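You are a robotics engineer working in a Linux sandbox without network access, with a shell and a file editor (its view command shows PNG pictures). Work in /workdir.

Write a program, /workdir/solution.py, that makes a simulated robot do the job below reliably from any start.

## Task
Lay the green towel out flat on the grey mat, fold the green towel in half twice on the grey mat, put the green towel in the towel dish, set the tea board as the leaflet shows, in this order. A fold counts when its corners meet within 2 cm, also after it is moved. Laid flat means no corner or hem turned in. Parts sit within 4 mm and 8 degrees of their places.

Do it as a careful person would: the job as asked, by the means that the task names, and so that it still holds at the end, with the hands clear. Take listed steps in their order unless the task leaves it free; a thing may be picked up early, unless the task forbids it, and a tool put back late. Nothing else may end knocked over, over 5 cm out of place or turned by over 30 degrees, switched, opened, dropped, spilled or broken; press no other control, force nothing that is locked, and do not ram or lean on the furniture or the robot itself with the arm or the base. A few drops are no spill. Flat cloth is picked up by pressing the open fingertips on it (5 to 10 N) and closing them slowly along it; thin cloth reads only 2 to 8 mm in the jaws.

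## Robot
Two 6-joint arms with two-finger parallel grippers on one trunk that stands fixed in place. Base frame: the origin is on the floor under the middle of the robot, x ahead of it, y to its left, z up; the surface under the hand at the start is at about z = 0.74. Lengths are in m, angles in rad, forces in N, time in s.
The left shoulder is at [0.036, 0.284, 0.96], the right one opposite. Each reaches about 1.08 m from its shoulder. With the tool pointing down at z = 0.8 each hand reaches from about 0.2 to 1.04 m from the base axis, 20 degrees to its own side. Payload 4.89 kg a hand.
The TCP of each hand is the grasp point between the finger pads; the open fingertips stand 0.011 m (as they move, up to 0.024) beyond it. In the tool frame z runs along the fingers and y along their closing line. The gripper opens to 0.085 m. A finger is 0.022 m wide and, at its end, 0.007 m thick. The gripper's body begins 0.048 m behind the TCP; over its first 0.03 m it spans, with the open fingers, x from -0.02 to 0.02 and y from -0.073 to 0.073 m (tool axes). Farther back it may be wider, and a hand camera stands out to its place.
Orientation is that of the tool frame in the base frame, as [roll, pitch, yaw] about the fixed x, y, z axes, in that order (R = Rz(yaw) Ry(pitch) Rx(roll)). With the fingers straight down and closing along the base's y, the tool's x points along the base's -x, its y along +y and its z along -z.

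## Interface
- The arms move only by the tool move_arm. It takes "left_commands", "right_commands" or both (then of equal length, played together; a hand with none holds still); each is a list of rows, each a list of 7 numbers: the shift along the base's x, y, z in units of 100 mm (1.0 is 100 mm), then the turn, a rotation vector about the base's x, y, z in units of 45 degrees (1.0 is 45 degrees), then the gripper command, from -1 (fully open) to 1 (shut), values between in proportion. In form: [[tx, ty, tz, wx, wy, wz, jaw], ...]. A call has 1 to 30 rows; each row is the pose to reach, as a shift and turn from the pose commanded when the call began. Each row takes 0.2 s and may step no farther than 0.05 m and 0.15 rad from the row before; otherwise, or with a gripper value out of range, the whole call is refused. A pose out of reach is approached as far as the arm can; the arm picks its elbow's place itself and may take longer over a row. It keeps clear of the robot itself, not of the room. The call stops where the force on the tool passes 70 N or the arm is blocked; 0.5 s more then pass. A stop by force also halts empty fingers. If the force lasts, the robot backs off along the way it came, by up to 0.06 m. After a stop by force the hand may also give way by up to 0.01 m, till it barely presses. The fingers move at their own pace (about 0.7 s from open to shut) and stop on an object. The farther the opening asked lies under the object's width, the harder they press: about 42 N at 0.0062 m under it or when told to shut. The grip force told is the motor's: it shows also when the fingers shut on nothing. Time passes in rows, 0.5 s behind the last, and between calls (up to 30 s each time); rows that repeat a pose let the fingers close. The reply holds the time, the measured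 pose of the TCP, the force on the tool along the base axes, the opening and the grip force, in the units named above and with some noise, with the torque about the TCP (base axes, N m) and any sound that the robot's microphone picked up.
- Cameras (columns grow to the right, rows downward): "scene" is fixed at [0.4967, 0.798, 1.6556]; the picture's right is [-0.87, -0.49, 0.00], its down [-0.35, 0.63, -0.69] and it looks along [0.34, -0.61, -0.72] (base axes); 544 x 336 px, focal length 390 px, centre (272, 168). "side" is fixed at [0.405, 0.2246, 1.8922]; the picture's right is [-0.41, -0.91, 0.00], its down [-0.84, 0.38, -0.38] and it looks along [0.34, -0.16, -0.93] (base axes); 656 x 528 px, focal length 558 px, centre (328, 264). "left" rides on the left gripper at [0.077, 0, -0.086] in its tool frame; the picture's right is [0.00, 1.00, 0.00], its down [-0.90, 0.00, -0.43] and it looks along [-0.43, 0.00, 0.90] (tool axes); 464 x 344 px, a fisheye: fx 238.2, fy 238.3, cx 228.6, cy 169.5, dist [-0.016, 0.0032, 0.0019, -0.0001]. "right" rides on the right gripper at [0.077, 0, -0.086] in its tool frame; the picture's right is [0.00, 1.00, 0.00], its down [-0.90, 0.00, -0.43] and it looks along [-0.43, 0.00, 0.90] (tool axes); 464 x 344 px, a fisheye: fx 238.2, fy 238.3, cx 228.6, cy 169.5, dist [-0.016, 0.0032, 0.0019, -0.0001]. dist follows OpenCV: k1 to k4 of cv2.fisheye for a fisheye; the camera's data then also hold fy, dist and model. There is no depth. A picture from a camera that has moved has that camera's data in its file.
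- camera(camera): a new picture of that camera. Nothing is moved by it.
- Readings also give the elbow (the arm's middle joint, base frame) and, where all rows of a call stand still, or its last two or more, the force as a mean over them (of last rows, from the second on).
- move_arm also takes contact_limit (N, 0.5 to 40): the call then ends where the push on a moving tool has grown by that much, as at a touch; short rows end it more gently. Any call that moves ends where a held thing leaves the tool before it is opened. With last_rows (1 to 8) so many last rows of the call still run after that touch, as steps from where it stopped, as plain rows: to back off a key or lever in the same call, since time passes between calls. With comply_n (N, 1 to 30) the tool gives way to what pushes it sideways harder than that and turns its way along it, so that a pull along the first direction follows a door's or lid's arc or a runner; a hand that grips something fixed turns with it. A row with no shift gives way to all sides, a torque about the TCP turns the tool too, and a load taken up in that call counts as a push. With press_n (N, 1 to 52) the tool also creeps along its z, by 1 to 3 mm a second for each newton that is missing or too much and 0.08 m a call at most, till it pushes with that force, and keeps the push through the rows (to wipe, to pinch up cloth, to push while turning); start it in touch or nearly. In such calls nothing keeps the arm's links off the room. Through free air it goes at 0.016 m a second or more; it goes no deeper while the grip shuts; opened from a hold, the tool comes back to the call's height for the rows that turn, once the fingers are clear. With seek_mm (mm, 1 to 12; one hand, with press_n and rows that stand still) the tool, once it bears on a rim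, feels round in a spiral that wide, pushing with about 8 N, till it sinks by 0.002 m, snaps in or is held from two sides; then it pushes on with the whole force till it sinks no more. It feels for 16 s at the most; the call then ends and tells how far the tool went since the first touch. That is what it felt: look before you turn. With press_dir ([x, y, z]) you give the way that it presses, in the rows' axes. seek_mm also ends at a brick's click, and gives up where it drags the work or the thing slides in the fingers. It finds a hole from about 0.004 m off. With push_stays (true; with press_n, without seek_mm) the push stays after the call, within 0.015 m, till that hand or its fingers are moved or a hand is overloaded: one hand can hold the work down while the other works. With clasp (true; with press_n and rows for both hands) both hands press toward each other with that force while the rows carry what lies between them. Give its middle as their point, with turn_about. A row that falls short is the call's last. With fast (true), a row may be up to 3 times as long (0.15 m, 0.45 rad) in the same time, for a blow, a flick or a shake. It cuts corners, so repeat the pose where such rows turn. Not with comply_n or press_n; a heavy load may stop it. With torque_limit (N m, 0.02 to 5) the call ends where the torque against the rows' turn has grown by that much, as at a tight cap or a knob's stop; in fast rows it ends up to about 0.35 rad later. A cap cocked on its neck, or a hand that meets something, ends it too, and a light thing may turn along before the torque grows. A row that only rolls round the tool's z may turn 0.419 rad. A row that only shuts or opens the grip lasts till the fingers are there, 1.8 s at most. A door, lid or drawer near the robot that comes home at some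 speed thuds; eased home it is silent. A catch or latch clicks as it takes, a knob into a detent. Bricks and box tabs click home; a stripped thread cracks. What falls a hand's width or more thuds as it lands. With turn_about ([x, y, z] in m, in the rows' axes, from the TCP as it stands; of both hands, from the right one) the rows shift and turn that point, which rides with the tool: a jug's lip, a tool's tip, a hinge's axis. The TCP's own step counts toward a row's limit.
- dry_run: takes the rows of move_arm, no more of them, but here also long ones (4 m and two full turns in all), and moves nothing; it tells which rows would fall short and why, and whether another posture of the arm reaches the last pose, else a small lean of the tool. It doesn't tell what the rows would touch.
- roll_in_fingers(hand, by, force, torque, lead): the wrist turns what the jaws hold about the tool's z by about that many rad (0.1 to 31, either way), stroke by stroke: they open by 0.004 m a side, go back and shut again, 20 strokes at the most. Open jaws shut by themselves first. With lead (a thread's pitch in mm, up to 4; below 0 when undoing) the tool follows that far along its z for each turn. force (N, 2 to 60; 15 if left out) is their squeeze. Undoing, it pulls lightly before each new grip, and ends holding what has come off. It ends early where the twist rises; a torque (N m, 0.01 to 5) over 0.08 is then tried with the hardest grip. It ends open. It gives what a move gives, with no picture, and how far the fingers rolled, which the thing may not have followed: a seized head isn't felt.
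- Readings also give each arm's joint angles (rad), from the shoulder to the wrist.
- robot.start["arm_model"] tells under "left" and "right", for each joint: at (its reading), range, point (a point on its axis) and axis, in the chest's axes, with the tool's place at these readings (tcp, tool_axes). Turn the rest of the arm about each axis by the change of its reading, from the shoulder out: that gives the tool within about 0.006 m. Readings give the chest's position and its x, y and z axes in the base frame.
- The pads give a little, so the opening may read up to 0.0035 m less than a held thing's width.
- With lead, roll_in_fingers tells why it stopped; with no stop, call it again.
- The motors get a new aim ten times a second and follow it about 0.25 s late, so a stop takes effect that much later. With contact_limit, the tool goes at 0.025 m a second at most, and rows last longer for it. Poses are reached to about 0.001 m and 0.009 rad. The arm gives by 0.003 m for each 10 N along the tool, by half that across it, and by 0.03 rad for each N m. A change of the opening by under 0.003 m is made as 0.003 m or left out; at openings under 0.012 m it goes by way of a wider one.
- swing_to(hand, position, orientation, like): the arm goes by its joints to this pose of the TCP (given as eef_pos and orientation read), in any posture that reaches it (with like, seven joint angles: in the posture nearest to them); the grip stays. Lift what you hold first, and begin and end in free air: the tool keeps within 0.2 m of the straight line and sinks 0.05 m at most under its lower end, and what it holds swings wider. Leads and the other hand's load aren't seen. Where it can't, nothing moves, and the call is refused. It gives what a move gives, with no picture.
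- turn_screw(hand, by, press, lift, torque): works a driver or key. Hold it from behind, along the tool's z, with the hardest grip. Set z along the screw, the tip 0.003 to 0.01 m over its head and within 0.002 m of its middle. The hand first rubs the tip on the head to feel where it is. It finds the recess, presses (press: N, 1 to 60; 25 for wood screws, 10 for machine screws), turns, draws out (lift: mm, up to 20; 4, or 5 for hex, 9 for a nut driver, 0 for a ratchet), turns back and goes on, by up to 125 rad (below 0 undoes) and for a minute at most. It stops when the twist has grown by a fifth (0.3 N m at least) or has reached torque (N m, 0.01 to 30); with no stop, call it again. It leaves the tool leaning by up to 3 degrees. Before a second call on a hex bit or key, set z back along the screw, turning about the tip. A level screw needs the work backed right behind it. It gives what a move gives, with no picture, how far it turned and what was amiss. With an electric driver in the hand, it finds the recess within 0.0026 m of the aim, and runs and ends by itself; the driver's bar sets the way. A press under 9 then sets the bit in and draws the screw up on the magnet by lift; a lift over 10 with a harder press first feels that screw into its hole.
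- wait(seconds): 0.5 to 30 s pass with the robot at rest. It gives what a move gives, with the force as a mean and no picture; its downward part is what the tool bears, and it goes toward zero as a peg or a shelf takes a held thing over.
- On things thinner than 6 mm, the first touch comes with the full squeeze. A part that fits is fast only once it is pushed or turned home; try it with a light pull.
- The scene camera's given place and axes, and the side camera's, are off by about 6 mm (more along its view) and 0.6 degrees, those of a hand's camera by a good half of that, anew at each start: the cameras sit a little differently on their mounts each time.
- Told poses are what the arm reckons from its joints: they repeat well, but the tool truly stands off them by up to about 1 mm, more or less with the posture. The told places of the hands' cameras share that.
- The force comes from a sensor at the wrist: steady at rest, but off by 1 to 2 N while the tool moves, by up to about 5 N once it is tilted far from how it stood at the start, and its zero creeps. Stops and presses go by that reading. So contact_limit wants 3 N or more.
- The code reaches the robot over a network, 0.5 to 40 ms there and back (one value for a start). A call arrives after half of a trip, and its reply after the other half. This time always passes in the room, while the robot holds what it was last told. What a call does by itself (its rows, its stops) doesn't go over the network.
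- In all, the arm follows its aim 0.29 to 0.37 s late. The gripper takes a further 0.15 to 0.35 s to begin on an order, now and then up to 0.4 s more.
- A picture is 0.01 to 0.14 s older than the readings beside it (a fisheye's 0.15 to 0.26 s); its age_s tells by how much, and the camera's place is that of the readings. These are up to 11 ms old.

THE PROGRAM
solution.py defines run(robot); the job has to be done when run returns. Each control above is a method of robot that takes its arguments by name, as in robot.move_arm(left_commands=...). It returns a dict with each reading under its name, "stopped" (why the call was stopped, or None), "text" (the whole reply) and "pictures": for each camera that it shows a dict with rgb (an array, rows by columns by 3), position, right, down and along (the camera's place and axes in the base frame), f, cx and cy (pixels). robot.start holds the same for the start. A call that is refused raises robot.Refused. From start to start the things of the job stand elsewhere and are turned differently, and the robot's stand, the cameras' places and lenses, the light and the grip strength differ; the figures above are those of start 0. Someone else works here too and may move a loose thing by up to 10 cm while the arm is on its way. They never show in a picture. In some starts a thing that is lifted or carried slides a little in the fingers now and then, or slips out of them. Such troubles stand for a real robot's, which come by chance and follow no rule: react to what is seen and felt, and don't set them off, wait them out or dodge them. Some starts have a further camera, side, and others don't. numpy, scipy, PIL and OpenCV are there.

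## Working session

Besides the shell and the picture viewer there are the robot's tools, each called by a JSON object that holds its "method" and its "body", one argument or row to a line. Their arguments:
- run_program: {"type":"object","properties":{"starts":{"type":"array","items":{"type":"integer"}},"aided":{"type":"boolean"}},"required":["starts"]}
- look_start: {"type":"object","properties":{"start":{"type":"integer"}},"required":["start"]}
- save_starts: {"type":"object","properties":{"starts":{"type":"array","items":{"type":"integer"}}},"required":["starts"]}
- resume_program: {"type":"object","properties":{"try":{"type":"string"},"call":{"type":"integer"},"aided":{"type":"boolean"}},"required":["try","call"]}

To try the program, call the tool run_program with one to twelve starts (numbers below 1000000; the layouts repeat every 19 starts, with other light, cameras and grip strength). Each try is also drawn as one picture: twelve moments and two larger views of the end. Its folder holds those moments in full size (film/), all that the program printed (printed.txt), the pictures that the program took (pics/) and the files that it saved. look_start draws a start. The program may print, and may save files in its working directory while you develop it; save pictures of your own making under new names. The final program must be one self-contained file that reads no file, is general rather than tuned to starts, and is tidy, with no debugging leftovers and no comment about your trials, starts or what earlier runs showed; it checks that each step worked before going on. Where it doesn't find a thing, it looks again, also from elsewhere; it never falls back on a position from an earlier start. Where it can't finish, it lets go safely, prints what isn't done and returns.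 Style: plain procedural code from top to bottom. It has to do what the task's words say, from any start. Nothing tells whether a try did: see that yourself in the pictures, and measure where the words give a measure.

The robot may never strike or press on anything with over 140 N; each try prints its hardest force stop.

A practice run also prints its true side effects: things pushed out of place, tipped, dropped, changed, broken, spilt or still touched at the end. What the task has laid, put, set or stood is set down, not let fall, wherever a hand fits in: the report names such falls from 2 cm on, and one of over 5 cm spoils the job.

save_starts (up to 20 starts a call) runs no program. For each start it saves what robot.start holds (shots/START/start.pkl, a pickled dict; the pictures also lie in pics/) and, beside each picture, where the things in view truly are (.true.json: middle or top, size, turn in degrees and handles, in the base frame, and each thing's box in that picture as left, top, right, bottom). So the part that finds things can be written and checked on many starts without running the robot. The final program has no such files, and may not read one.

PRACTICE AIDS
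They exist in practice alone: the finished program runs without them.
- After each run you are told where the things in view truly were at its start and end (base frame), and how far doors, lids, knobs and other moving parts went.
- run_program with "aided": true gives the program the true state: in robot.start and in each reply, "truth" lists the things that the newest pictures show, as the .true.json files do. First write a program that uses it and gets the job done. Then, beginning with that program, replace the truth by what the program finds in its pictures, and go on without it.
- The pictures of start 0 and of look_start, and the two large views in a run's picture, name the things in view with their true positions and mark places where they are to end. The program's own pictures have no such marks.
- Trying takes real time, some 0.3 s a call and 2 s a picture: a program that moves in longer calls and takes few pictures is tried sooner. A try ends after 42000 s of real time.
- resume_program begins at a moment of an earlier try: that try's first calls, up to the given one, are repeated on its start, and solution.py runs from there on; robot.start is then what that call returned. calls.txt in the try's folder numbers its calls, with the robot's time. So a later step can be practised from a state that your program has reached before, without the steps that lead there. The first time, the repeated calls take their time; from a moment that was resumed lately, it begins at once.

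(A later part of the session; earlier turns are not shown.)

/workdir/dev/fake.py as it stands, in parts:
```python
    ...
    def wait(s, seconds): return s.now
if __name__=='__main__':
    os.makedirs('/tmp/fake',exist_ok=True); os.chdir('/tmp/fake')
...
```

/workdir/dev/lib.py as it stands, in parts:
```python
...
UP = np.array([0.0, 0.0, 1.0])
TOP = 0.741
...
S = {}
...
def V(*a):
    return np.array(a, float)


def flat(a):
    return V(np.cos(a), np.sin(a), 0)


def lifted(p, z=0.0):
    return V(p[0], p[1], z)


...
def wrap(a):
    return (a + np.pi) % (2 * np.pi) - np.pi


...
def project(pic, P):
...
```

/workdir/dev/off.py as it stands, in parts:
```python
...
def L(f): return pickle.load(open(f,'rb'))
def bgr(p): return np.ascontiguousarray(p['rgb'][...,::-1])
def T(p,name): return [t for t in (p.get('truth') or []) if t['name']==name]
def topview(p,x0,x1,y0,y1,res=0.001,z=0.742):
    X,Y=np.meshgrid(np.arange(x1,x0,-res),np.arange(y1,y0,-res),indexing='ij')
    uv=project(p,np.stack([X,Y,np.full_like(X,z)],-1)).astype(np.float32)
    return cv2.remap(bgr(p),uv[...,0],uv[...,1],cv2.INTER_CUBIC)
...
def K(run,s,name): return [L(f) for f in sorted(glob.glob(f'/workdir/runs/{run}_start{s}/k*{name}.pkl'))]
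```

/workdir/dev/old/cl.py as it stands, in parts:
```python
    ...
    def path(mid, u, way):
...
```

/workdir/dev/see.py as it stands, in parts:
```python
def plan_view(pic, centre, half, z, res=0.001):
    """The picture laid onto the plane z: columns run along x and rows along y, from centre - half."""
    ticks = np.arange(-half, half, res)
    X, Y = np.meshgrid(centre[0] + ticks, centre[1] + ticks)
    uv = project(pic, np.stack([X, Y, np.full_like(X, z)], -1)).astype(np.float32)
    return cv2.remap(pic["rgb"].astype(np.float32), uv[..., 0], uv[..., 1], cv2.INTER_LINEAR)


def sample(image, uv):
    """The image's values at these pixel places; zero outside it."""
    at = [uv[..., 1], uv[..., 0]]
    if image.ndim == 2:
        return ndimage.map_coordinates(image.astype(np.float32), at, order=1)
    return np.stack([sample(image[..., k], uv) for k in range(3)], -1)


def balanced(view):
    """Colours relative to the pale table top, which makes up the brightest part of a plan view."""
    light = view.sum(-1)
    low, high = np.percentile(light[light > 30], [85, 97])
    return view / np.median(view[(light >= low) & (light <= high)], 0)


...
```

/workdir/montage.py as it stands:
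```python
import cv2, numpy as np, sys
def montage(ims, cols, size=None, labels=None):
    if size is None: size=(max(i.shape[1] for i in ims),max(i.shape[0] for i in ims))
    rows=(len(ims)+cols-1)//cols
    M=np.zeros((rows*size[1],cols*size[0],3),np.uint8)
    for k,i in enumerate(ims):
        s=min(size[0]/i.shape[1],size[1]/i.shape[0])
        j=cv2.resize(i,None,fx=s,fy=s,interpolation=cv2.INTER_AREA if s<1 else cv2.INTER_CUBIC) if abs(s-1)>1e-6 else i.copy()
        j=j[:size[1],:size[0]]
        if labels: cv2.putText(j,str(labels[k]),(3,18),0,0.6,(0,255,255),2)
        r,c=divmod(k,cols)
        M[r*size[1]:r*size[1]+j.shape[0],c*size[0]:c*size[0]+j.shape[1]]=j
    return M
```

```bash
cd /workdir && ls runs/063_start0/ runs/063_start6/ && cat dev/mv.py && cat /tmp/t7.py; cat v/layouts.txt | head -40; python3 - <<'E'
import sys; sys.path.insert(0,'dev')
from off import *
p=K('063',0,'over')[0]
for t in p['truth']: print(t)
E
```

```text
runs/063_start0/:
calls.txt
film
film.png
k001_left_cal.pkl
k002_left_cal.pkl
k003_left_cal.pkl
k004_right_cal.pkl
k005_right_cal.pkl
k006_right_cal.pkl
k007_right_over.pkl
k008_right_x.pkl
k009_right_over2.pkl
k010_right_over3.pkl
k011_right_top_tea_board3.pkl
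k012_right_top_clay_teapot4.pkl
k013_right_top_tea_strainer5.pkl
k014_right_top_teapot_lid6.pkl
k015_right_top_tasting_cup7.pkl
k016_right_top_tasting_cup8.pkl
k017_right_top_tasting_cup9.pkl
k018_right_x.pkl
k019_right_side_tea_board3.pkl
k020_right_x.pkl
k021_right_side_tea_board3.pkl
k022_right_x.pkl
k023_right_side_clay_teapot4.pkl
k024_right_x.pkl
k025_right_side_clay_teapot4.pkl
k026_right_x.pkl
k027_right_side_tea_strainer5.pkl
k028_right_x.pkl
log.txt
pics
printed.txt
solution.py

runs/063_start6/:
calls.txt
film
film.png
k001_left_cal.pkl
k002_left_cal.pkl
k003_left_cal.pkl
k004_right_cal.pkl
k005_right_cal.pkl
k006_right_cal.pkl
k007_right_over.pkl
k008_right_x.pkl
k009_right_over2.pkl
k010_right_over3.pkl
k011_right_top_tea_board3.pkl
k012_right_top_clay_teapot4.pkl
k013_right_top_tea_strainer5.pkl
k014_right_top_teapot_lid6.pkl
k015_right_top_tasting_cup7.pkl
k016_right_top_tasting_cup8.pkl
k017_right_top_tasting_cup9.pkl
k018_right_x.pkl
k019_right_side_tea_board3.pkl
k020_right_x.pkl
k021_right_side_tea_board3.pkl
k022_right_x.pkl
k023_right_side_clay_teapot4.pkl
k024_right_x.pkl
k025_right_side_clay_teapot4.pkl
k026_right_x.pkl
k027_right_side_tea_strainer5.pkl
k028_right_x.pkl
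k029_right_side_tea_strainer5.pkl
k030_right_x.pkl
k031_right_side_teapot_lid6.pkl
k032_right_x.pkl
k033_right_side_teapot_lid6.pkl
k034_right_x.pkl
k035_right_side_tasting_cup9.pkl
k036_right_x.pkl
k037_right_side_tasting_cup9.pkl
k038_right_leaflet.pkl
log.txt
pics
printed.txt
solution.py
"""mv.py regex cols w dir... : pictures of several tries, one row group a try"""
import sys,re
exec(open('/workdir/dev/off.py').read())
pat,n,w=sys.argv[1],int(sys.argv[2]),int(sys.argv[3]); h=w*344//464; ims=[]
for d in sys.argv[4:]:
    for f in sorted(glob.glob(f'/workdir/runs/{d}/k*.pkl')):
        name=f.split('/')[-1][5:-4]
        if not re.search(pat,name) or not name.startswith(('left','right')): continue
        im=cv2.resize(bgr(L(f)),(w,h),interpolation=cv2.INTER_AREA)
        cv2.putText(im,d.replace('_start',' ')+' '+name,(3,12),0,0.45,(0,255,255),1); ims.append(im)
    if '--' not in pat:
        while len(ims)%n: ims.append(ims[0]*0)
while len(ims)%n: ims.append(ims[0]*0)
cv2.imwrite('/workdir/v/a.png',np.vstack([np.hstack(ims[i:i+n]) for i in range(0,len(ims),n)]))
exec(open('/workdir/dev/off.py').read())
def find(s,kind):
    out=[]
    for f in sorted(glob.glob(f'/workdir/runs/063_start{s}/k*{kind}*.pkl')):
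        p=L(f); n=f.split('/')[-1][11:-4]; name=n.split('_',1)[1].rstrip('0123456789').replace('_',' ')
        t=min(T(p,name),key=lambda t:np.linalg.norm(project(p,V(*t['centre']))-[229,130])); out.append((p,t))
    return out
ims=[]
for kind in ('side_clay','side_tea_str','side_teapot_lid','side_tasting'):
    for p,t in find(6,kind)[:2]:
        c=V(*t['centre'])
        if 'clay' in kind: c=c+[0,0,0]
        d=unit(lifted(c-p['position'])); a=np.cross(UP,d)
        res=0.0002 if 'clay' not in kind else 0.00034
        U,Z=np.meshgrid(np.arange(-175,175)*-res,0.74+(np.arange(350)[::-1]-75)*res)
        uv=project(p,lifted(c)+U[...,None]*a+Z[...,None]*UP).astype(np.float32)
        im=cv2.remap(bgr(p),uv[...,0],uv[...,1],cv2.INTER_CUBIC).astype(np.float32); im=np.clip((im/255)**0.7*275,0,255).astype(np.uint8)
        for z in range(0,60,10):
            r=int(274-z*0.001/res); cv2.line(im,(0,r),(349,r),(0,0,255),1) if 0<=r<350 else 0
        for u in range(-50,51,10): cv2.line(im,(int(175+u*.001/res),335),(int(175+u*.001/res),349),(0,0,255),1)
        cv2.putText(im,'elev %.0f'%np.degrees(np.arcsin(-unit(c-p['position'])[2])),(2,14),0,0.45,(0,255,255)); ims.append(im)
cv2.imwrite('/workdir/v/a.png',np.vstack([np.hstack(ims[i:i+4]) for i in (0,4)]))
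# radial profiles
for kind,z in (('top_clay',0.792),('top_tea_str',0.779),('top_teapot_lid',0.752),('top_tasting',0.774)):
  for s in (4,5,6):
    p,t=find(s,kind)[0]; c=lifted(t['centre'],z); rs=np.arange(0.003,0.034,0.0002); an=np.linspace(0,2*np.pi,72,endpoint=False)
    def prof(c): return sample(p['rgb'],project(p,c+rs[None,:,None]*np.stack([np.cos(an),np.sin(an),0*an],-1)[:,None]))
    sc=lambda x:-(ndimage.gaussian_filter1d(prof(c+[x[0],x[1],0]).mean(0),2,axis=0,order=1)**2).sum()
    x=min((optimize.minimize(sc,x0,method='Nelder-Mead',options=dict(xatol=2e-5,initial_simplex=[x0,x0+V(.001,0),x0+V(0,.001)])) for x0 in [V(0,0),V(.003,0),V(-.003,0),V(0,.003),V(0,-.003)]),key=lambda r:r.fun).x
    g=ndimage.gaussian_filter1d(prof(c+[x[0],x[1],0]).mean(0).sum(-1),2,order=1)
    pk=[(round(rs[i]*1000,1),int(g[i])) for i in range(1,len(rs)-1) if abs(g[i])>3 and abs(g[i])>=max(abs(g[i-1]),abs(g[i+1]))]
    print(kind,s,(x*1000).round(1),t['yaw'],[(float(a),b) for a,b in pk])
for s in (0,4,5,6):
    p,t=find(s,'top_tea_board')[0]; c=lifted(t['centre'],0.761); a=np.radians(t['yaw']); out=[]
    rs=np.arange(0.008,0.028,0.0002)
    for u,v in ((-.06,-.04),(0,-.04),(.06,-.04),(0,.033)):
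        c0=c+u*flat(a)+v*flat(a+np.pi/2)
        def prof(c): return sample(p['rgb'],project(p,c+rs[None,:,None]*np.stack([np.cos(an),np.sin(an),0*an],-1)[:,None]))
        sc=lambda x:-(ndimage.gaussian_filter1d(prof(c0+[x[0],x[1],0]).mean(0),2,axis=0,order=1)**2).sum()
        x=min((optimize.minimize(sc,x0,method='Nelder-Mead',options=dict(xatol=2e-5,initial_simplex=[x0,x0+V(.001,0),x0+V(0,.001)])) for x0 in [V(0,0),V(.003,0),V(-.003,0),V(0,.003),V(0,-.003)]),key=lambda r:r.fun).x
        g=ndimage.gaussian_filter1d(prof(c0+[x[0],x[1],0]).mean(0).sum(-1),2,order=1); q=c0+[*x,0]-c
        out.append((round(q@flat(a)*1e3,1),round(q@flat(a+np.pi/2)*1e3,1),round(rs[g.argmin()]*1e3,1),round(rs[g.argmax()]*1e3,1)))
    print('board',s,np.array(out).tolist())
== 0 [0.5228, 0.2013, 1.0197] [0.6637, -0.3459, 1.021] [0.0002, 0.0, 0.9601] [('scene', (336, 544), [0.5, 0.8, 1.66], 390.0), ('side', (528, 656), [0.4, 0.22, 1.89], 558.3)]
    clay teapot (0.761, -0.162, 0.766) [0.106, 0.059, 0.052] -94.0  
    green towel (0.973, -0.197, 0.758)   0.32 0.798
    grey mat (0.81, 0.37, 0.741) [0.42, 0.42] -90.0  
    tasting cup (0.64, -0.26, 0.757) [0.046, 0.046, 0.034] -64.0  
    tasting cup (0.642, -0.185, 0.757) [0.046, 0.046, 0.034] -84.0  
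    tasting cup (0.653, -0.111, 0.757) [0.046, 0.046, 0.034] 87.0  
    tea board (0.643, 0.024, 0.75) [0.176, 0.138, 0.021] 92.0  
    tea strainer (0.716, -0.289, 0.759) [0.041, 0.041, 0.039] -172.0  
    teapot lid (0.779, -0.257, 0.756) [0.043, 0.043, 0.032] -94.0  
    towel dish (0.885, 0.027, 0.744) [0.194, 0.194] -90.0  
== 1 [0.5703, 0.277, 1.0251] [0.6738, -0.3602, 1.0594] [-0.0, 0.0, 0.9601] [('scene', (336, 544), [1.31, 0.65, 1.57], 289.9), ('side', (528, 656), [0.17, 0.91, 1.17], 535.9)]
    clay teapot (0.734, -0.101, 0.766) [0.106, 0.059, 0.052] -88.0  
    green towel (0.935, -0.209, 0.76)   0.28 0.805
    grey mat (0.81, 0.37, 0.741) [0.42, 0.42] -90.0  
    tasting cup (0.624, -0.267, 0.757) [0.046, 0.046, 0.034] 140.0  
    tasting cup (0.64, -0.066, 0.757) [0.046, 0.046, 0.034] 58.0  
    tasting cup (0.653, -0.192, 0.757) [0.046, 0.046, 0.034] -93.0  
    tea board (0.672, 0.113, 0.751) [0.176, 0.138, 0.021] 94.0  
    tea strainer (0.711, -0.262, 0.759) [0.041, 0.041, 0.039] -79.0  
    teapot lid (0.781, -0.259, 0.756) [0.043, 0.043, 0.032] -95.0  
    towel dish (0.885, 0.027, 0.744) [0.194, 0.194] -90.0  
== 2 [0.6114, 0.2508, 1.0759] [0.653, -0.3156, 1.0419] [0.0, 0.0, 0.96] [('scene', (336, 544), [0.14, 1.12, 1.62], 461.6), ('side', (528, 656), [0.56, 0.08, 1.9], 622.6)]
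    clay teapot (0.712, -0.158, 0.766) [0.106, 0.059, 0.052] -95.0  
    green towel (0.919, -0.218, 0.76)   0.26 0.803
    grey mat (0.81, 0.37, 0.741) [0.42, 0.42] -90.0  
    tasting cup (0.616, -0.28, 0.757) [0.046, 0.046, 0.034] -101.0  
    tasting cup (0.63, -0.193, 0.757) [0.046, 0.046, 0.034] 175.0  
    tasting cup (0.636, -0.12, 0.757) [0.046, 0.046, 0.034] -82.0  
    tea board (0.671, 0.03, 0.75) [0.176, 0.138, 0.021] -100.0  
    tea strainer (0.71, -0.261, 0.759) [0.041, 0.041, 0.039] -91.0  
    teapot lid (0.784, -0.267, 0.756) [0.043, 0.043, 0.032] -69.0  
    towel dish (0.885, 0.027, 0.744) [0.194, 0.194] -90.0  
== 3 [0.6881, 0.2365, 0.9908] [0.6745, -0.3747, 1.0565] [-0.0001, 0.0001, 0.9601] [('scene', (336, 544), [1.29, 0.41, 1.73], 292.1), ('side', (528, 656), [0.35, -0.29, 2.18], 725.3)]
    clay teapot (0.71, -0.15, 0.766) [0.106, 0.059, 0.052] -102.0  
    green towel (0.945, -0.203, 0.764)   0.25 0.812
    grey mat (0.81, 0.37, 0.741) [0.42, 0.42] -90.0  
    tasting cup (0.619, -0.171, 0.757) [0.046, 0.046, 0.034] -87.0  
    tasting cup (0.625, -0.101, 0.757) [0.046, 0.046, 0.034] -92.0  
    tasting cup (0.635, -0.269, 0.757) [0.046, 0.046, 0.034] -79.0  
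{'name': 'green towel', 'centre': [0.973, -0.197, 0.758], 'corners': [[0.984, -0.303, 0.741], [1.07, -0.218, 0.743], [0.864, -0.089, 0.741], [0.863, -0.254, 0.745]], 'top_z': 0.798, 'own_corners': [[0.983, -0.15, 0.741], [1.053, -0.249, 0.766], [0.984, -0.303, 0.741], [0.864, -0.089, 0.741]], 'lies_open': 0.32}
{'name': 'grey mat', 'top': [0.81, 0.37, 0.741], 'size': [0.42, 0.42], 'yaw': -90.0}
{'name': 'towel dish', 'top': [0.885, 0.027, 0.744], 'size': [0.194, 0.194], 'yaw': -90.0}
{'name': 'tea board', 'centre': [0.643, 0.024, 0.75], 'size': [0.176, 0.138, 0.021], 'yaw': 92.0, 'tilt': 0, 'foot_top_z': [0.74, 0.761]}
{'name': 'clay teapot', 'centre': [0.761, -0.162, 0.766], 'size': [0.106, 0.059, 0.052], 'yaw': -94.0, 'tilt': 0, 'foot_top_z': [0.74, 0.792]}
{'name': 'tea strainer', 'centre': [0.716, -0.289, 0.759], 'size': [0.041, 0.041, 0.039], 'yaw': -172.0, 'tilt': 0, 'foot_top_z': [0.74, 0.779]}
{'name': 'teapot lid', 'centre': [0.779, -0.257, 0.756], 'size': [0.043, 0.043, 0.032], 'yaw': -94.0, 'tilt': 0, 'foot_top_z': [0.74, 0.772]}
{'name': 'tasting cup', 'centre': [0.653, -0.111, 0.757], 'size': [0.046, 0.046, 0.034], 'yaw': 87.0, 'tilt': 0, 'foot_top_z': [0.74, 0.774]}
{'name': 'tasting cup', 'centre': [0.642, -0.185, 0.757], 'size': [0.046, 0.046, 0.034], 'yaw': -84.0, 'tilt': 0, 'foot_top_z': [0.74, 0.774]}
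{'name': 'tasting cup', 'centre': [0.64, -0.26, 0.757], 'size': [0.046, 0.046, 0.034], 'yaw': -64.0, 'tilt': 0, 'foot_top_z': [0.74, 0.774]}
{'name': 'towel dish', 'centre': [0.885, 0.027, 0.75], 'size': [0.205, 0.205, 0.02], 'yaw': -90.0, 'tilt': 0, 'foot_top_z': [0.74, 0.76]}
{'name': 'leaflet', 'centre': [0.57, -0.447, 0.873], 'size': [0.42, 0.193, 0.265], 'yaw': 0.0, 'tilt': 0, 'foot_top_z': [0.74, 1.005]}
{'name': 'leaflet', 'centre': [1.139, 0.0, 0.873], 'size': [0.42, 0.193, 0.265], 'yaw': -90.0, 'tilt': 0, 'foot_top_z': [0.74, 1.005]}
```

```bash
cd /workdir && rm -f v/a.png && python3 - <<'E'
import sys; sys.path.insert(0,'dev')
from off import *
ims=[bgr(K('063',s,'_over')[0]) for s in (0,4,5,6,9,12)]
cv2.imwrite('v/a.png',np.vstack([np.hstack(ims[:3]),np.hstack(ims[3:])]))
E
```

```text
(no output)
```

View /workdir/v/a.png

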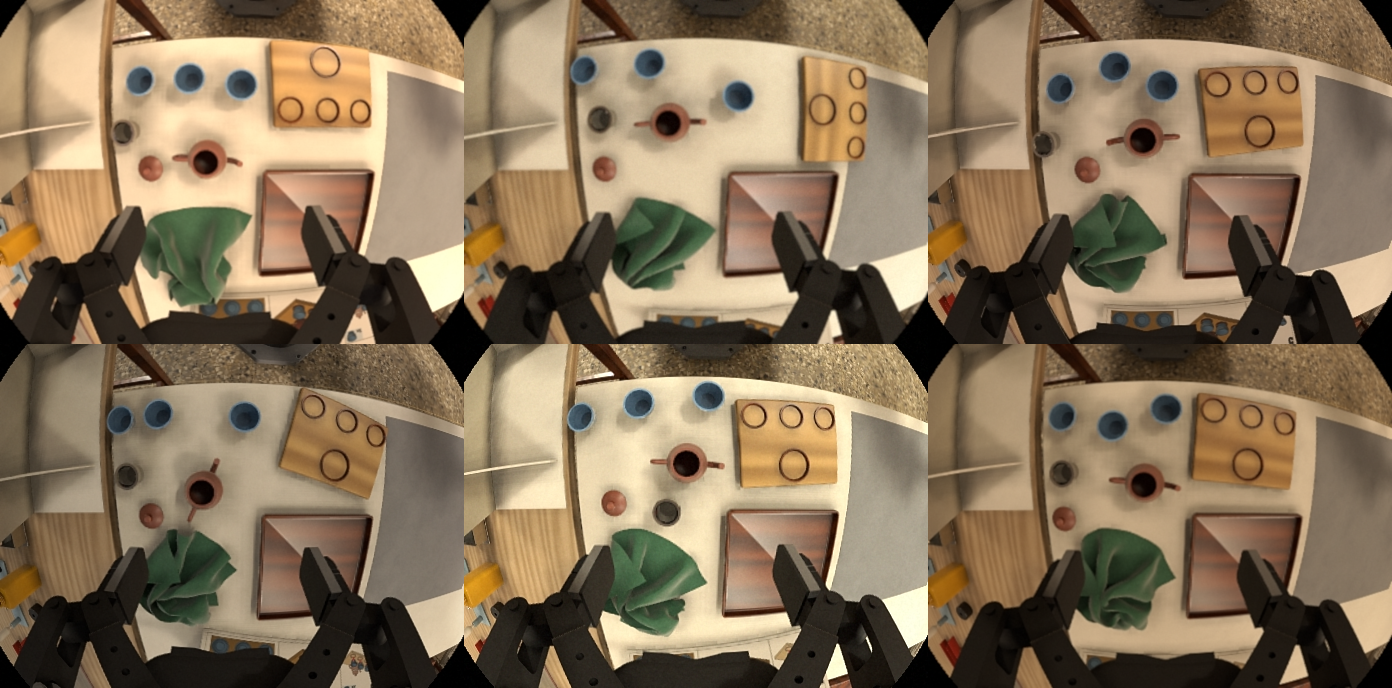

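```bash
cd /workdir && grep -E "teapot|strainer|cup|board" v/layouts.txt | sed -E 's/\(.*\) \[/[/; s/\].*/]/' | sort | uniq -c; python3 - <<'E'
import sys; sys.path.insert(0,'dev')
from off import *
for s in (4,6,9):
  for f in sorted(glob.glob(f'runs/063_start{s}/k*right*.pkl'))[2:14]:
    p=L(f); v=plan_view(p,p['mat']+[-0.1,-0.45,0],0.25,TOP,0.003); light=v.sum(-1)
    low,high=np.percentile(light[light>30],[85,97]); 
    pts=p['mat']+np.array([[-0.22,-0.6,TOP],[-0.05,-0.43,TOP],[-0.1,-0.15,TOP]])
    print(s,f[-26:],np.median(v[(light>=low)&(light<=high)],0).round(), sample(cv2.blur(p['rgb'],(5,5)),project(p,pts)).round().tolist())
E
```

```text
     19     clay teapot [0.106, 0.059, 0.052]
     57     tasting cup [0.046, 0.046, 0.034]
     19     tea board [0.176, 0.138, 0.021]
     19     tea strainer [0.041, 0.041, 0.039]
     19     teapot lid [0.043, 0.043, 0.032]
4 _start4/k006_right_cal.pkl [223. 201. 166.] [[192.0, 173.0, 145.0], [212.0, 192.0, 160.0], [146.0, 135.0, 117.0]]
4 start4/k007_right_over.pkl [232. 210. 173.] [[203.0, 181.0, 150.0], [232.0, 210.0, 174.0], [153.0, 142.0, 124.0]]
4 63_start4/k008_right_x.pkl [238. 216. 179.] [[208.0, 187.0, 154.0], [238.0, 216.0, 179.0], [158.0, 146.0, 128.0]]
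4 tart4/k009_right_over2.pkl [234. 211. 174.] [[177.0, 170.0, 153.0], [234.0, 212.0, 175.0], [157.0, 145.0, 128.0]]
4 tart4/k010_right_over3.pkl [254. 232. 192.] [[222.0, 200.0, 165.0], [253.0, 229.0, 189.0], [180.0, 160.0, 135.0]]
4 1_right_top_tea_board3.pkl [220. 199. 164.] [[0.0, 0.0, 0.0], [220.0, 199.0, 164.0], [149.0, 138.0, 121.0]]
4 right_top_clay_teapot4.pkl [225. 204. 169.] [[0.0, 0.0, 0.0], [226.0, 204.0, 170.0], [0.0, 0.0, 0.0]]
4 ight_top_tea_strainer5.pkl [245. 223. 185.] [[0.0, 0.0, 0.0], [241.0, 218.0, 181.0], [0.0, 0.0, 0.0]]
4 _right_top_teapot_lid6.pkl [234. 211. 175.] [[0.0, 0.0, 0.0], [234.0, 212.0, 175.0], [0.0, 0.0, 0.0]]
4 right_top_tasting_cup7.pkl [244. 222. 186.] [[194.0, 176.0, 148.0], [241.0, 219.0, 180.0], [164.0, 152.0, 134.0]]
4 right_top_tasting_cup8.pkl [234. 212. 176.] [[201.0, 180.0, 149.0], [81.0, 71.0, 57.0], [0.0, 0.0, 0.0]]
4 right_top_tasting_cup9.pkl [251. 228. 189.] [[222.0, 198.0, 163.0], [248.0, 225.0, 187.0], [0.0, 0.0, 0.0]]
6 _start6/k006_right_cal.pkl [170. 154. 130.] [[144.0, 130.0, 107.0], [177.0, 160.0, 134.0], [113.0, 104.0, 94.0]]
6 start6/k007_right_over.pkl [180. 163. 137.] [[157.0, 142.0, 117.0], [186.0, 169.0, 142.0], [113.0, 103.0, 93.0]]
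6 63_start6/k008_right_x.pkl [188. 170. 143.] [[163.0, 148.0, 122.0], [194.0, 176.0, 148.0], [118.0, 108.0, 97.0]]
6 tart6/k009_right_over2.pkl [177. 161. 135.] [[148.0, 135.0, 111.0], [182.0, 165.0, 139.0], [115.0, 106.0, 95.0]]
6 tart6/k010_right_over3.pkl [186. 169. 142.] [[159.0, 147.0, 125.0], [194.0, 176.0, 147.0], [115.0, 105.0, 95.0]]
6 1_right_top_tea_board3.pkl [175. 159. 133.] [[146.0, 132.0, 109.0], [175.0, 159.0, 134.0], [117.0, 107.0, 96.0]]
6 right_top_clay_teapot4.pkl [192. 174. 146.] [[0.0, 0.0, 0.0], [204.0, 185.0, 156.0], [0.0, 0.0, 0.0]]
6 ight_top_tea_strainer5.pkl [177. 160. 134.] [[0.0, 0.0, 0.0], [181.0, 164.0, 137.0], [0.0, 0.0, 0.0]]
6 _right_top_teapot_lid6.pkl [182. 165. 138.] [[0.0, 0.0, 0.0], [188.0, 170.0, 143.0], [0.0, 0.0, 0.0]]
6 right_top_tasting_cup7.pkl [182. 164. 138.] [[141.0, 128.0, 105.0], [190.0, 172.0, 144.0], [114.0, 104.0, 93.0]]
6 right_top_tasting_cup8.pkl [180. 164. 137.] [[162.0, 147.0, 122.0], [194.0, 176.0, 148.0], [0.0, 0.0, 0.0]]
6 right_top_tasting_cup9.pkl [176. 160. 134.] [[163.0, 148.0, 123.0], [184.0, 166.0, 139.0], [0.0, 0.0, 0.0]]
9 _start9/k006_right_cal.pkl [227. 207. 171.] [[183.0, 174.0, 150.0], [53.0, 47.0, 37.0], [154.0, 145.0, 128.0]]
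9 start9/k007_right_over.pkl [245. 226. 185.] [[201.0, 194.0, 170.0], [221.0, 202.0, 166.0], [162.0, 153.0, 133.0]]
9 63_start9/k008_right_x.pkl [234. 215. 177.] [[191.0, 184.0, 162.0], [211.0, 193.0, 157.0], [154.0, 145.0, 126.0]]
```

```bash
cd /workdir && rm -f v/a.png && python3 - <<'E'
import sys; sys.path.insert(0,'dev')
from off import *
ims=[]
for s in (0,6,12):
  row=[]
  for kind,z in (('top_tea_board',.761),('top_clay',.792),('top_tea_str',.779),('top_teapot_lid',.749),('top_tasting',.774)):
    f=sorted(glob.glob(f'/workdir/runs/063_start{s}/k*{kind}*.pkl'))[0]; p=L(f)
    name=f.split('/')[-1][11:-4].split('_',1)[1].rstrip('0123456789').replace('_',' ')
    t=min(T(p,name),key=lambda t:np.linalg.norm(project(p,V(*t['centre']))-[229,130])); c=t['centre']
    h=0.105 if 'board' in kind else 0.063 if 'clay' in kind else 0.035
    row.append(cv2.resize(topview(p,c[0]-h,c[0]+h,c[1]-h,c[1]+h,h/140,z),(280,280)))
  ims.append(np.hstack(row))
cv2.imwrite('v/a.png',np.vstack(ims))
E
```

```text
Traceback (most recent call last):
  File "<stdin>", line 7, in <module>
IndexError: list index out of range
```

View /workdir/v/a.png

```text
The path /workdir/v/a.png does not exist. Please provide a valid path.
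```

```bash
cd /workdir && rm -f v/a.png && python3 - <<'E'
import sys; sys.path.insert(0,'dev')
from off import *
ims=[]
for s in (0,6,5):
  row=[]
  for kind,z in (('top_tea_board',.761),('top_clay',.792),('top_tea_str',.779),('top_teapot_lid',.749),('top_tasting',.774)):
    f=sorted(glob.glob(f'/workdir/runs/063_start{s}/k*{kind}*.pkl'))[0]; p=L(f)
    name=f.split('/')[-1][11:-4].split('_',1)[1].rstrip('0123456789').replace('_',' ')
    t=min(T(p,name),key=lambda t:np.linalg.norm(project(p,V(*t['centre']))-[229,130])); c=t['centre']
    h=0.105 if 'board' in kind else 0.063 if 'clay' in kind else 0.035
    row.append(cv2.resize(topview(p,c[0]-h,c[0]+h,c[1]-h,c[1]+h,h/140,z),(280,280)))
  ims.append(np.hstack(row))
cv2.imwrite('v/a.png',np.vstack(ims))
E
ls runs/063_start12 runs/063_start9 | grep pkl | wc -l
```

```text
16
```

View /workdir/v/a.png

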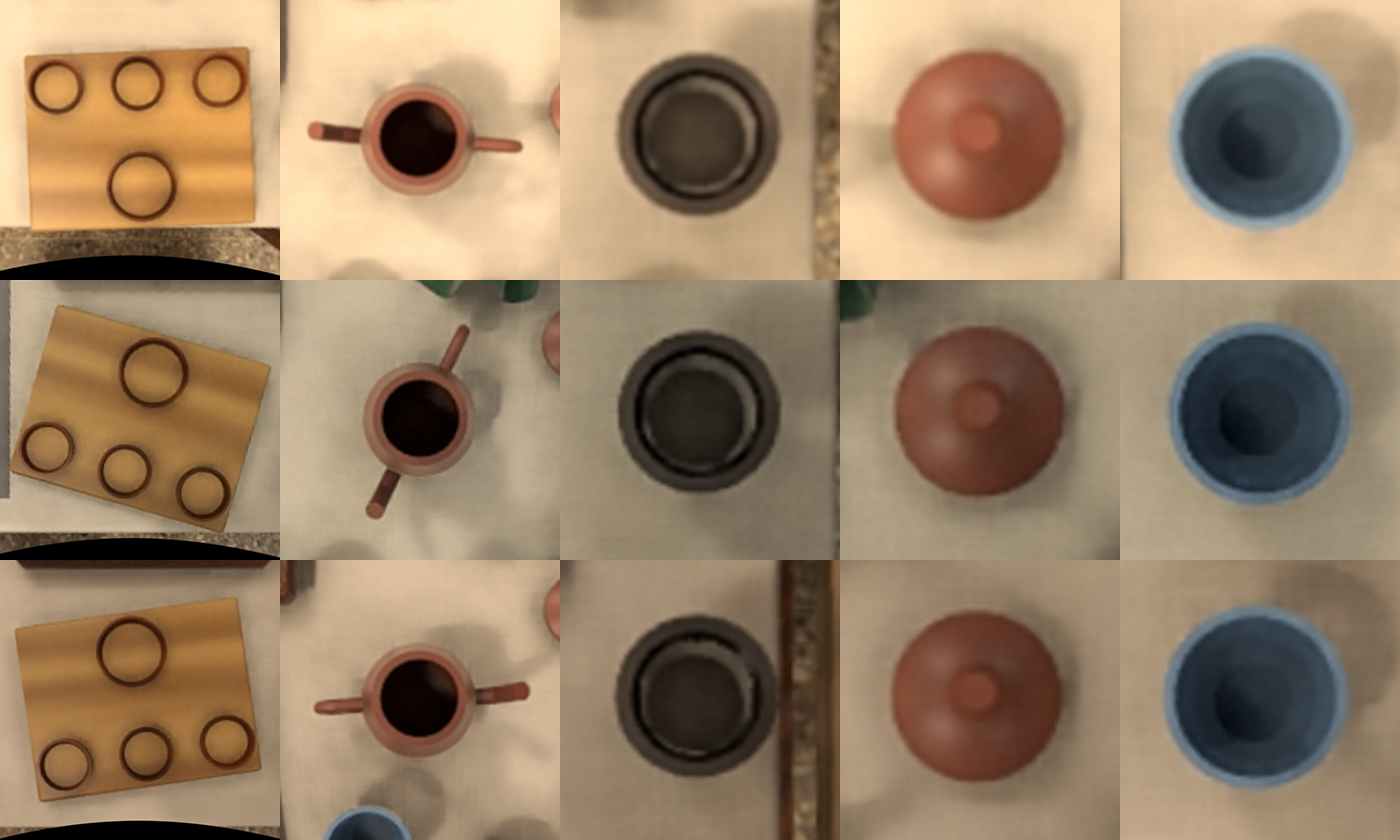

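```bash
cd /workdir && cat > dev/tsee.py <<'E'


# Each round thing: the height and the radii of the band that shows from above, and its look as rings (shade, from, to, weight).
LOOKS = {
    "teapot": (0.052, 0.014, 0.022, (("black", 0, 0.014, 0.5), ("clay", 0.019, 0.025, 0.5), ("clay", 0, 0.014, -0.5))),
    "strainer": (0.039, 0.0175, 0.024, (("steel", 0, 0.019, 1), ("steel", 0.026, 0.032, -0.7), ("blue", 0, 0.02, -1))),
    "lid": (0.009, 0.018, 0.025, (("clay", 0, 0.019, 1), ("clay", 0.033, 0.04, -1), ("black", 0, 0.015, -1))),
    "cup": (0.034, 0.018, 0.026, (("blue", 0, 0.021, 1), ("blue", 0.027, 0.033, -0.7))),
    "big ring": (0.003, 0.019, 0.029, (("line", 0.023, 0.0255, 1), ("line", 0, 0.018, -1), ("wood", 0, 0.018, 0.5), ("any", 0, 0.018, -0.5))),
    "small ring": (0.003, 0.013, 0.023, (("line", 0.017, 0.0195, 1), ("line", 0, 0.013, -1), ("wood", 0, 0.013, 0.5), ("any", 0, 0.013, -0.5))),
}


def shades(pic, centre, z):
    """Masks of a plan view, 0.6 m wide, for the colours of the tea things."""
    r, g, b = np.moveaxis(balanced(cv2.GaussianBlur(plan_view(pic, centre, 0.3, z), (0, 0), 0.8)), -1, 0)
    seen = r + g + b > 0
    return dict(any=np.ones_like(seen), black=seen & (g < 0.16), blue=(b > 1.18 * g) & (r < 0.9 * g),
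                clay=(r > 1.19 * g) & (r * b > 1.06 * g * g) & (g > 0.13) & (g < 0.75),
                steel=(g > 0.05) & (g < 0.55) & (r < 1.25 * g) & (r > 0.88 * g) & (b > 0.8 * g) & (b < 1.2 * g),
                wood=(r > 1.08 * g) & (b < 0.88 * g) & (g > 0.35), line=g < 0.86 * cv2.morphologyEx(g, cv2.MORPH_CLOSE, np.ones((11, 11))))


def find_round(pic, kind, centre, foot, within):
    """All things of that kind that stand on the height foot within that distance of centre, the best fit first."""
    masks = shades(pic, centre, foot + LOOKS[kind][0])
    radius = np.hypot(*np.mgrid[-42:43, -42:43]) * 0.001
    fit = 0
    for shade, inner, outer, weight in LOOKS[kind][3]:
        band = (radius >= inner) & (radius <= outer)
        fit = fit + cv2.filter2D(masks[shade].astype(np.float32), -1, band * weight / band.sum())
    Y, X = np.mgrid[-300:300, -300:300] * 0.001
    fit = fit * ((np.hypot(X, Y) < within) & (X + centre[0] > S["front"]) & (Y + centre[1] > S["side"]))
    found = []
    while fit.max() > 0.55:
        at = np.unravel_index(fit.argmax(), fit.shape)
        near = np.hypot(X - X[at], Y - Y[at])
        best = (near < 0.008) & (fit > fit[at] - 0.03)
        found.append(V(centre[0] + X[best].mean(), centre[1] + Y[best].mean(), foot))
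        FIT.append(float(fit[at]))
        fit[near < 0.04] = 0
    return found


def centred(pic, kind, place):
    """The exact middle of a round thing: where its edges are sharpest when averaged round the circle."""
    height, inner, outer, _ = LOOKS[kind]
    spokes = np.array([flat(a) for a in np.arange(0, 2 * np.pi, np.pi / 30)])
    points = place + height * UP + np.arange(inner, outer, 0.0003)[:, None, None] * spokes
    image = np.sqrt(pic["rgb"].astype(np.float32))

    def blur(shift):
        profile = sample(image, project(pic, points + lifted(shift) * 0.001)).mean(1)
        return -(ndimage.gaussian_filter1d(profile, 1.5, axis=0, order=1) ** 2).sum()

    shift = optimize.brute(blur, [(-4, 4)] * 2, Ns=9, finish=None)
    return place + 0.001 * lifted(optimize.fmin(blur, shift, xtol=0.03, initial_simplex=shift + [[0, 0], [0.5, 0], [0, 0.5]], disp=False))


def spout_heading(pic, place):
    """The direction of the teapot's spout, which is wider than the handle opposite."""
    clay = shades(pic, place, place[2] + 0.043)["clay"]
    along, across = np.meshgrid(np.arange(36, 49), np.arange(-7, 7.1, 0.5))

    def strip(a):
        return sample(clay, 300 + along[..., None] * flat(a)[:2] + across[..., None] * flat(a + np.pi / 2)[:2])

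    a = max(np.arange(0, np.pi, 0.04), key=lambda a: sum((strip(a + k) * (8 - abs(across))).sum() for k in (0, np.pi)))
    ends = [strip(a), strip(a + np.pi)]
    FIT.append([round(e.sum() / 26, 1) for e in ends])
    return a + np.mean([(e * across).sum() / (e * along + 1e-9).sum() for e in ends]) + np.pi * (ends[1].sum() > ends[0].sum())
E
cat > /tmp/t8.py <<'E'
exec(open('/workdir/dev/off.py').read()); FIT=[]
exec(open('/workdir/dev/tsee.py').read())
NAME={'teapot':'clay teapot','strainer':'tea strainer','lid':'teapot lid','cup':'tasting cup'}
def truths(p,kind):
    if kind in NAME: return [(lifted(t['centre']),t['yaw']) for t in T(p,NAME[kind])]
    out=[]
    for t in T(p,'tea board'):
        a=np.radians(t['yaw']); out+=[(lifted(t['centre'])+u*flat(a)+v*flat(a+np.pi/2),0) for u,v in (((0,.0355),) if 'big' in kind else ((-.061,-.041),(0,-.041),(.061,-.041)))]
    return out
def check(f,tag):
    p=L(f); m=p['mat']; S['front']=m[0]-.243; S['side']=m[1]-.68; c=m+[-.08,-.46,0]; line=tag
    for kind in LOOKS:
        FIT.clear(); found=find_round(p,kind,c,0.757 if 'ring' in kind else 0.74,0.3); tr=truths(p,kind); line+=' | '+kind[:3]+('' if len(found)==len(tr) else '!!%d/%d'%(len(found),len(tr)))
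        for q,s in zip(found,list(FIT)):
            t=min(tr or [(V(0,0,0),0)],key=lambda t:np.linalg.norm(t[0]-lifted(q))); q2=centred(p,kind,q)
            line+=' %.2f(%.0f>%.1f)'%(s,np.linalg.norm(lifted(q)-t[0])*1e3,np.linalg.norm(lifted(q2)-t[0])*1e3)
            if kind=='teapot': line+=' a%.0f%s'%(np.degrees(wrap(spout_heading(p,q2)-np.radians(t[1]+180))),np.array(FIT[-1]))
    print(line)
if __name__=='__main__':
  for s in (0,4,5,6,9,12):
    for f in glob.glob(f'/workdir/runs/063_start{s}/k*_over.pkl')+glob.glob(f'/workdir/runs/063_start{s}/k*_over3.pkl'): check(f,f[-24:-4].replace('_right',''))
E
time python3 /tmp/t8.py
```

```text
art0/k007_over | tea 0.80(3>1.0) a179[7.1 8. ] | str!!5/1 0.96(1>2.8) 0.71(329>326.3) 0.70(141>137.6) 0.58(201>204.7) 0.57(329>327.4) | lid!!5/1 1.00(1>1.2) 0.75(269>272.1) 0.68(213>206.5) 0.65(386>377.2) 0.58(306>304.0) | cup 1.00(1>0.6) 1.00(1>0.7) 1.00(1>0.5) | big 0.98(3>2.4) | sma 1.00(3>2.7) 1.00(3>2.3) 1.00(2>1.9)
rt0/k010_over3 | tea!!2/1 0.90(2>0.6) a179[ 6.5 10.2] 0.64(227>230.6) a94[ 0.  14.5] | str!!8/1 0.89(1>1.2) 0.74(248>244.1) 0.70(208>204.1) 0.69(157>161.2) 0.67(404>397.0) 0.63(192>190.3) 0.60(313>312.9) 0.57(372>350.0) | lid!!4/1 1.00(1>0.9) 0.59(200>198.3) 0.57(390>383.9) 0.57(79>75.8) | cup 1.00(1>0.5) 1.00(1>0.7) 1.00(1>1.0) | big 1.00(5>4.2) | sma 1.00(5>4.2) 1.00(4>3.7) 1.00(4>3.4)
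art4/k007_over | tea!!2/1 0.91(4>1.7) a1[6.4 5. ] 0.63(246>244.4) a-175[ 0.3 14.3] | str!!9/1 1.00(3>2.2) 0.73(331>330.5) 0.70(170>166.8) 0.70(353>349.0) 0.65(253>258.6) 0.65(356>353.8) 0.62(159>162.8) 0.58(443>455.6) 0.58(423>426.2) | lid!!5/1 1.00(3>3.0) 0.84(300>297.9) 0.61(373>382.9) 0.58(261>258.6) 0.55(405>395.1) | cup 1.00(3>2.6) 1.00(2>1.3) 1.00(1>0.1) | big 1.00(3>2.4) | sma 1.00(3>3.4) 1.00(2>2.5) 1.00(2>2.0)
rt4/k010_over3 | tea!!4/1 0.92(2>1.5) a-179[6.1 7.1] 0.65(290>290.2) a89[ 0.  14.5] 0.61(234>241.6) a-91[0. 0.] 0.57(315>307.3) a168[ 1.4 13.3] | str!!8/1 1.00(1>1.2) 0.75(125>120.1) 0.73(208>206.8) 0.68(419>413.2) 0.66(342>348.5) 0.55(275>271.7) 0.55(319>330.9) 0.55(221>223.5) | lid!!2/1 1.00(2>2.2) 0.59(221>218.3) | cup 1.00(2>1.1) 1.00(1>0.7) 1.00(1>1.0) | big 1.00(4>3.6) | sma 1.00(5>4.5) 1.00(4>3.7) 0.98(3>2.7)
art5/k007_over | tea 0.93(2>0.9) a1[6.9 7.6] | str!!8/1 0.86(2>6.7) 0.72(386>391.6) 0.72(137>133.2) 0.67(339>337.9) 0.65(267>271.3) 0.63(361>357.4) 0.57(503>513.5) 0.56(212>215.0) | lid!!5/1 1.00(1>0.9) 0.75(369>358.3) 0.73(333>344.0) 0.69(256>255.5) 0.57(224>223.3) | cup 1.00(2>1.7) 1.00(1>0.6) 1.00(1>0.8) | big 1.00(1>0.6) | sma 1.00(2>1.0) 1.00(1>0.7) 0.98(1>0.5)
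rt5/k010_over3 | tea!!4/1 0.93(2>0.9) a0[6.1 8.3] 0.67(279>277.7) a-94[ 0.  14.5] 0.64(251>255.5) a-94[ 0.  14.5] 0.64(214>210.9) a-94[ 0.  14.5] | str!!9/1 0.91(1>3.7) 0.70(174>169.7) 0.70(216>213.4) 0.66(427>426.3) 0.64(280>280.0) 0.59(299>316.1) 0.57(415>418.8) 0.56(399>393.6) 0.56(356>359.6) | lid!!2/1 1.00(1>1.0) 0.58(180>178.9) | cup 1.00(2>1.5) 1.00(1>0.9) 1.00(1>1.1) | big 1.00(1>1.1) | sma 1.00(3>2.1) 1.00(2>1.5) 1.00(1>1.1)
art6/k007_over | tea!!2/1 0.90(3>0.6) a-1[6.8 5.6] 0.56(297>294.8) a9[14.5  0. ] | str!!8/1 0.95(1>3.3) 0.71(135>132.3) 0.65(318>315.5) 0.60(256>258.2) 0.58(374>382.8) 0.56(378>377.7) 0.56(374>374.9) 0.55(306>303.0) | lid!!5/1 1.00(1>0.8) 0.74(265>288.4) 0.65(348>357.5) 0.61(237>239.8) 0.60(379>370.2) | cup 1.00(2>1.7) 1.00(2>1.1) 1.00(1>0.8) | big 1.00(3>2.8) | sma 1.00(3>2.6) 1.00(2>2.4) 0.98(3>2.5)
rt6/k010_over3 | tea!!5/1 0.93(4>0.7) a179[7.4 8.4] 0.70(247>245.4) a26[ 0.  14.5] 0.64(218>228.3) a26[ 0.  14.5] 0.61(168>162.6) a26[ 0.  14.5] 0.56(290>291.0) a33[ 0.  14.5] | str!!12/1 0.99(1>1.1) 0.70(383>371.9) 0.66(199>194.7) 0.66(278>278.8) 0.66(217>215.5) 0.61(382>384.5) 0.60(294>291.3) 0.59(347>345.2) 0.59(287>281.0) 0.57(424>425.8) 0.57(424>428.0) 0.57(183>183.2) | lid!!3/1 1.00(1>0.8) 0.60(379>376.3) 0.57(197>205.4) | cup 1.00(2>1.8) 1.00(2>1.3) 1.00(2>1.2) | big 1.00(5>4.7) | sma 1.00(5>4.3) 1.00(4>4.0) 1.00(4>4.0)
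art9/k007_over | tea 0.96(4>1.7) a0[6.9 6.3] | str!!6/1 0.99(2>1.3) 0.69(130>128.0) 0.67(198>199.4) 0.58(389>393.7) 0.55(210>214.5) 0.55(266>269.6) | lid!!5/1 1.00(2>1.8) 0.77(280>282.5) 0.59(362>368.3) 0.57(223>222.9) 0.56(351>360.2) | cup 1.00(1>1.1) 1.00(1>1.3) 1.00(1>1.7) | big 1.00(2>2.1) | sma 1.00(3>3.1) 1.00(3>3.0) 0.99(3>2.9)
rt12/k007_over | tea!!3/1 0.93(5>1.7) a180[6.5 6.6] 0.66(217>209.2) a-152[13.3 14.5] 0.55(273>264.5) a156[ 0.  14.3] | str!!7/1 0.99(3>1.0) 0.72(143>139.5) 0.70(328>327.2) 0.67(472>475.2) 0.58(221>223.9) 0.57(247>252.0) 0.56(353>351.7) | lid!!6/1 1.00(2>2.1) 0.72(300>304.5) 0.61(384>393.4) 0.59(250>248.9) 0.58(340>327.0) 0.55(390>400.3) | cup 1.00(1>0.4) 1.00(1>1.0) 1.00(1>1.5) | big 1.00(1>1.0) | sma 1.00(1>0.9) 1.00(1>0.5) 0.98(2>1.6)
real	0m17.969s
user	0m17.367s
sys	0m0.908s
```

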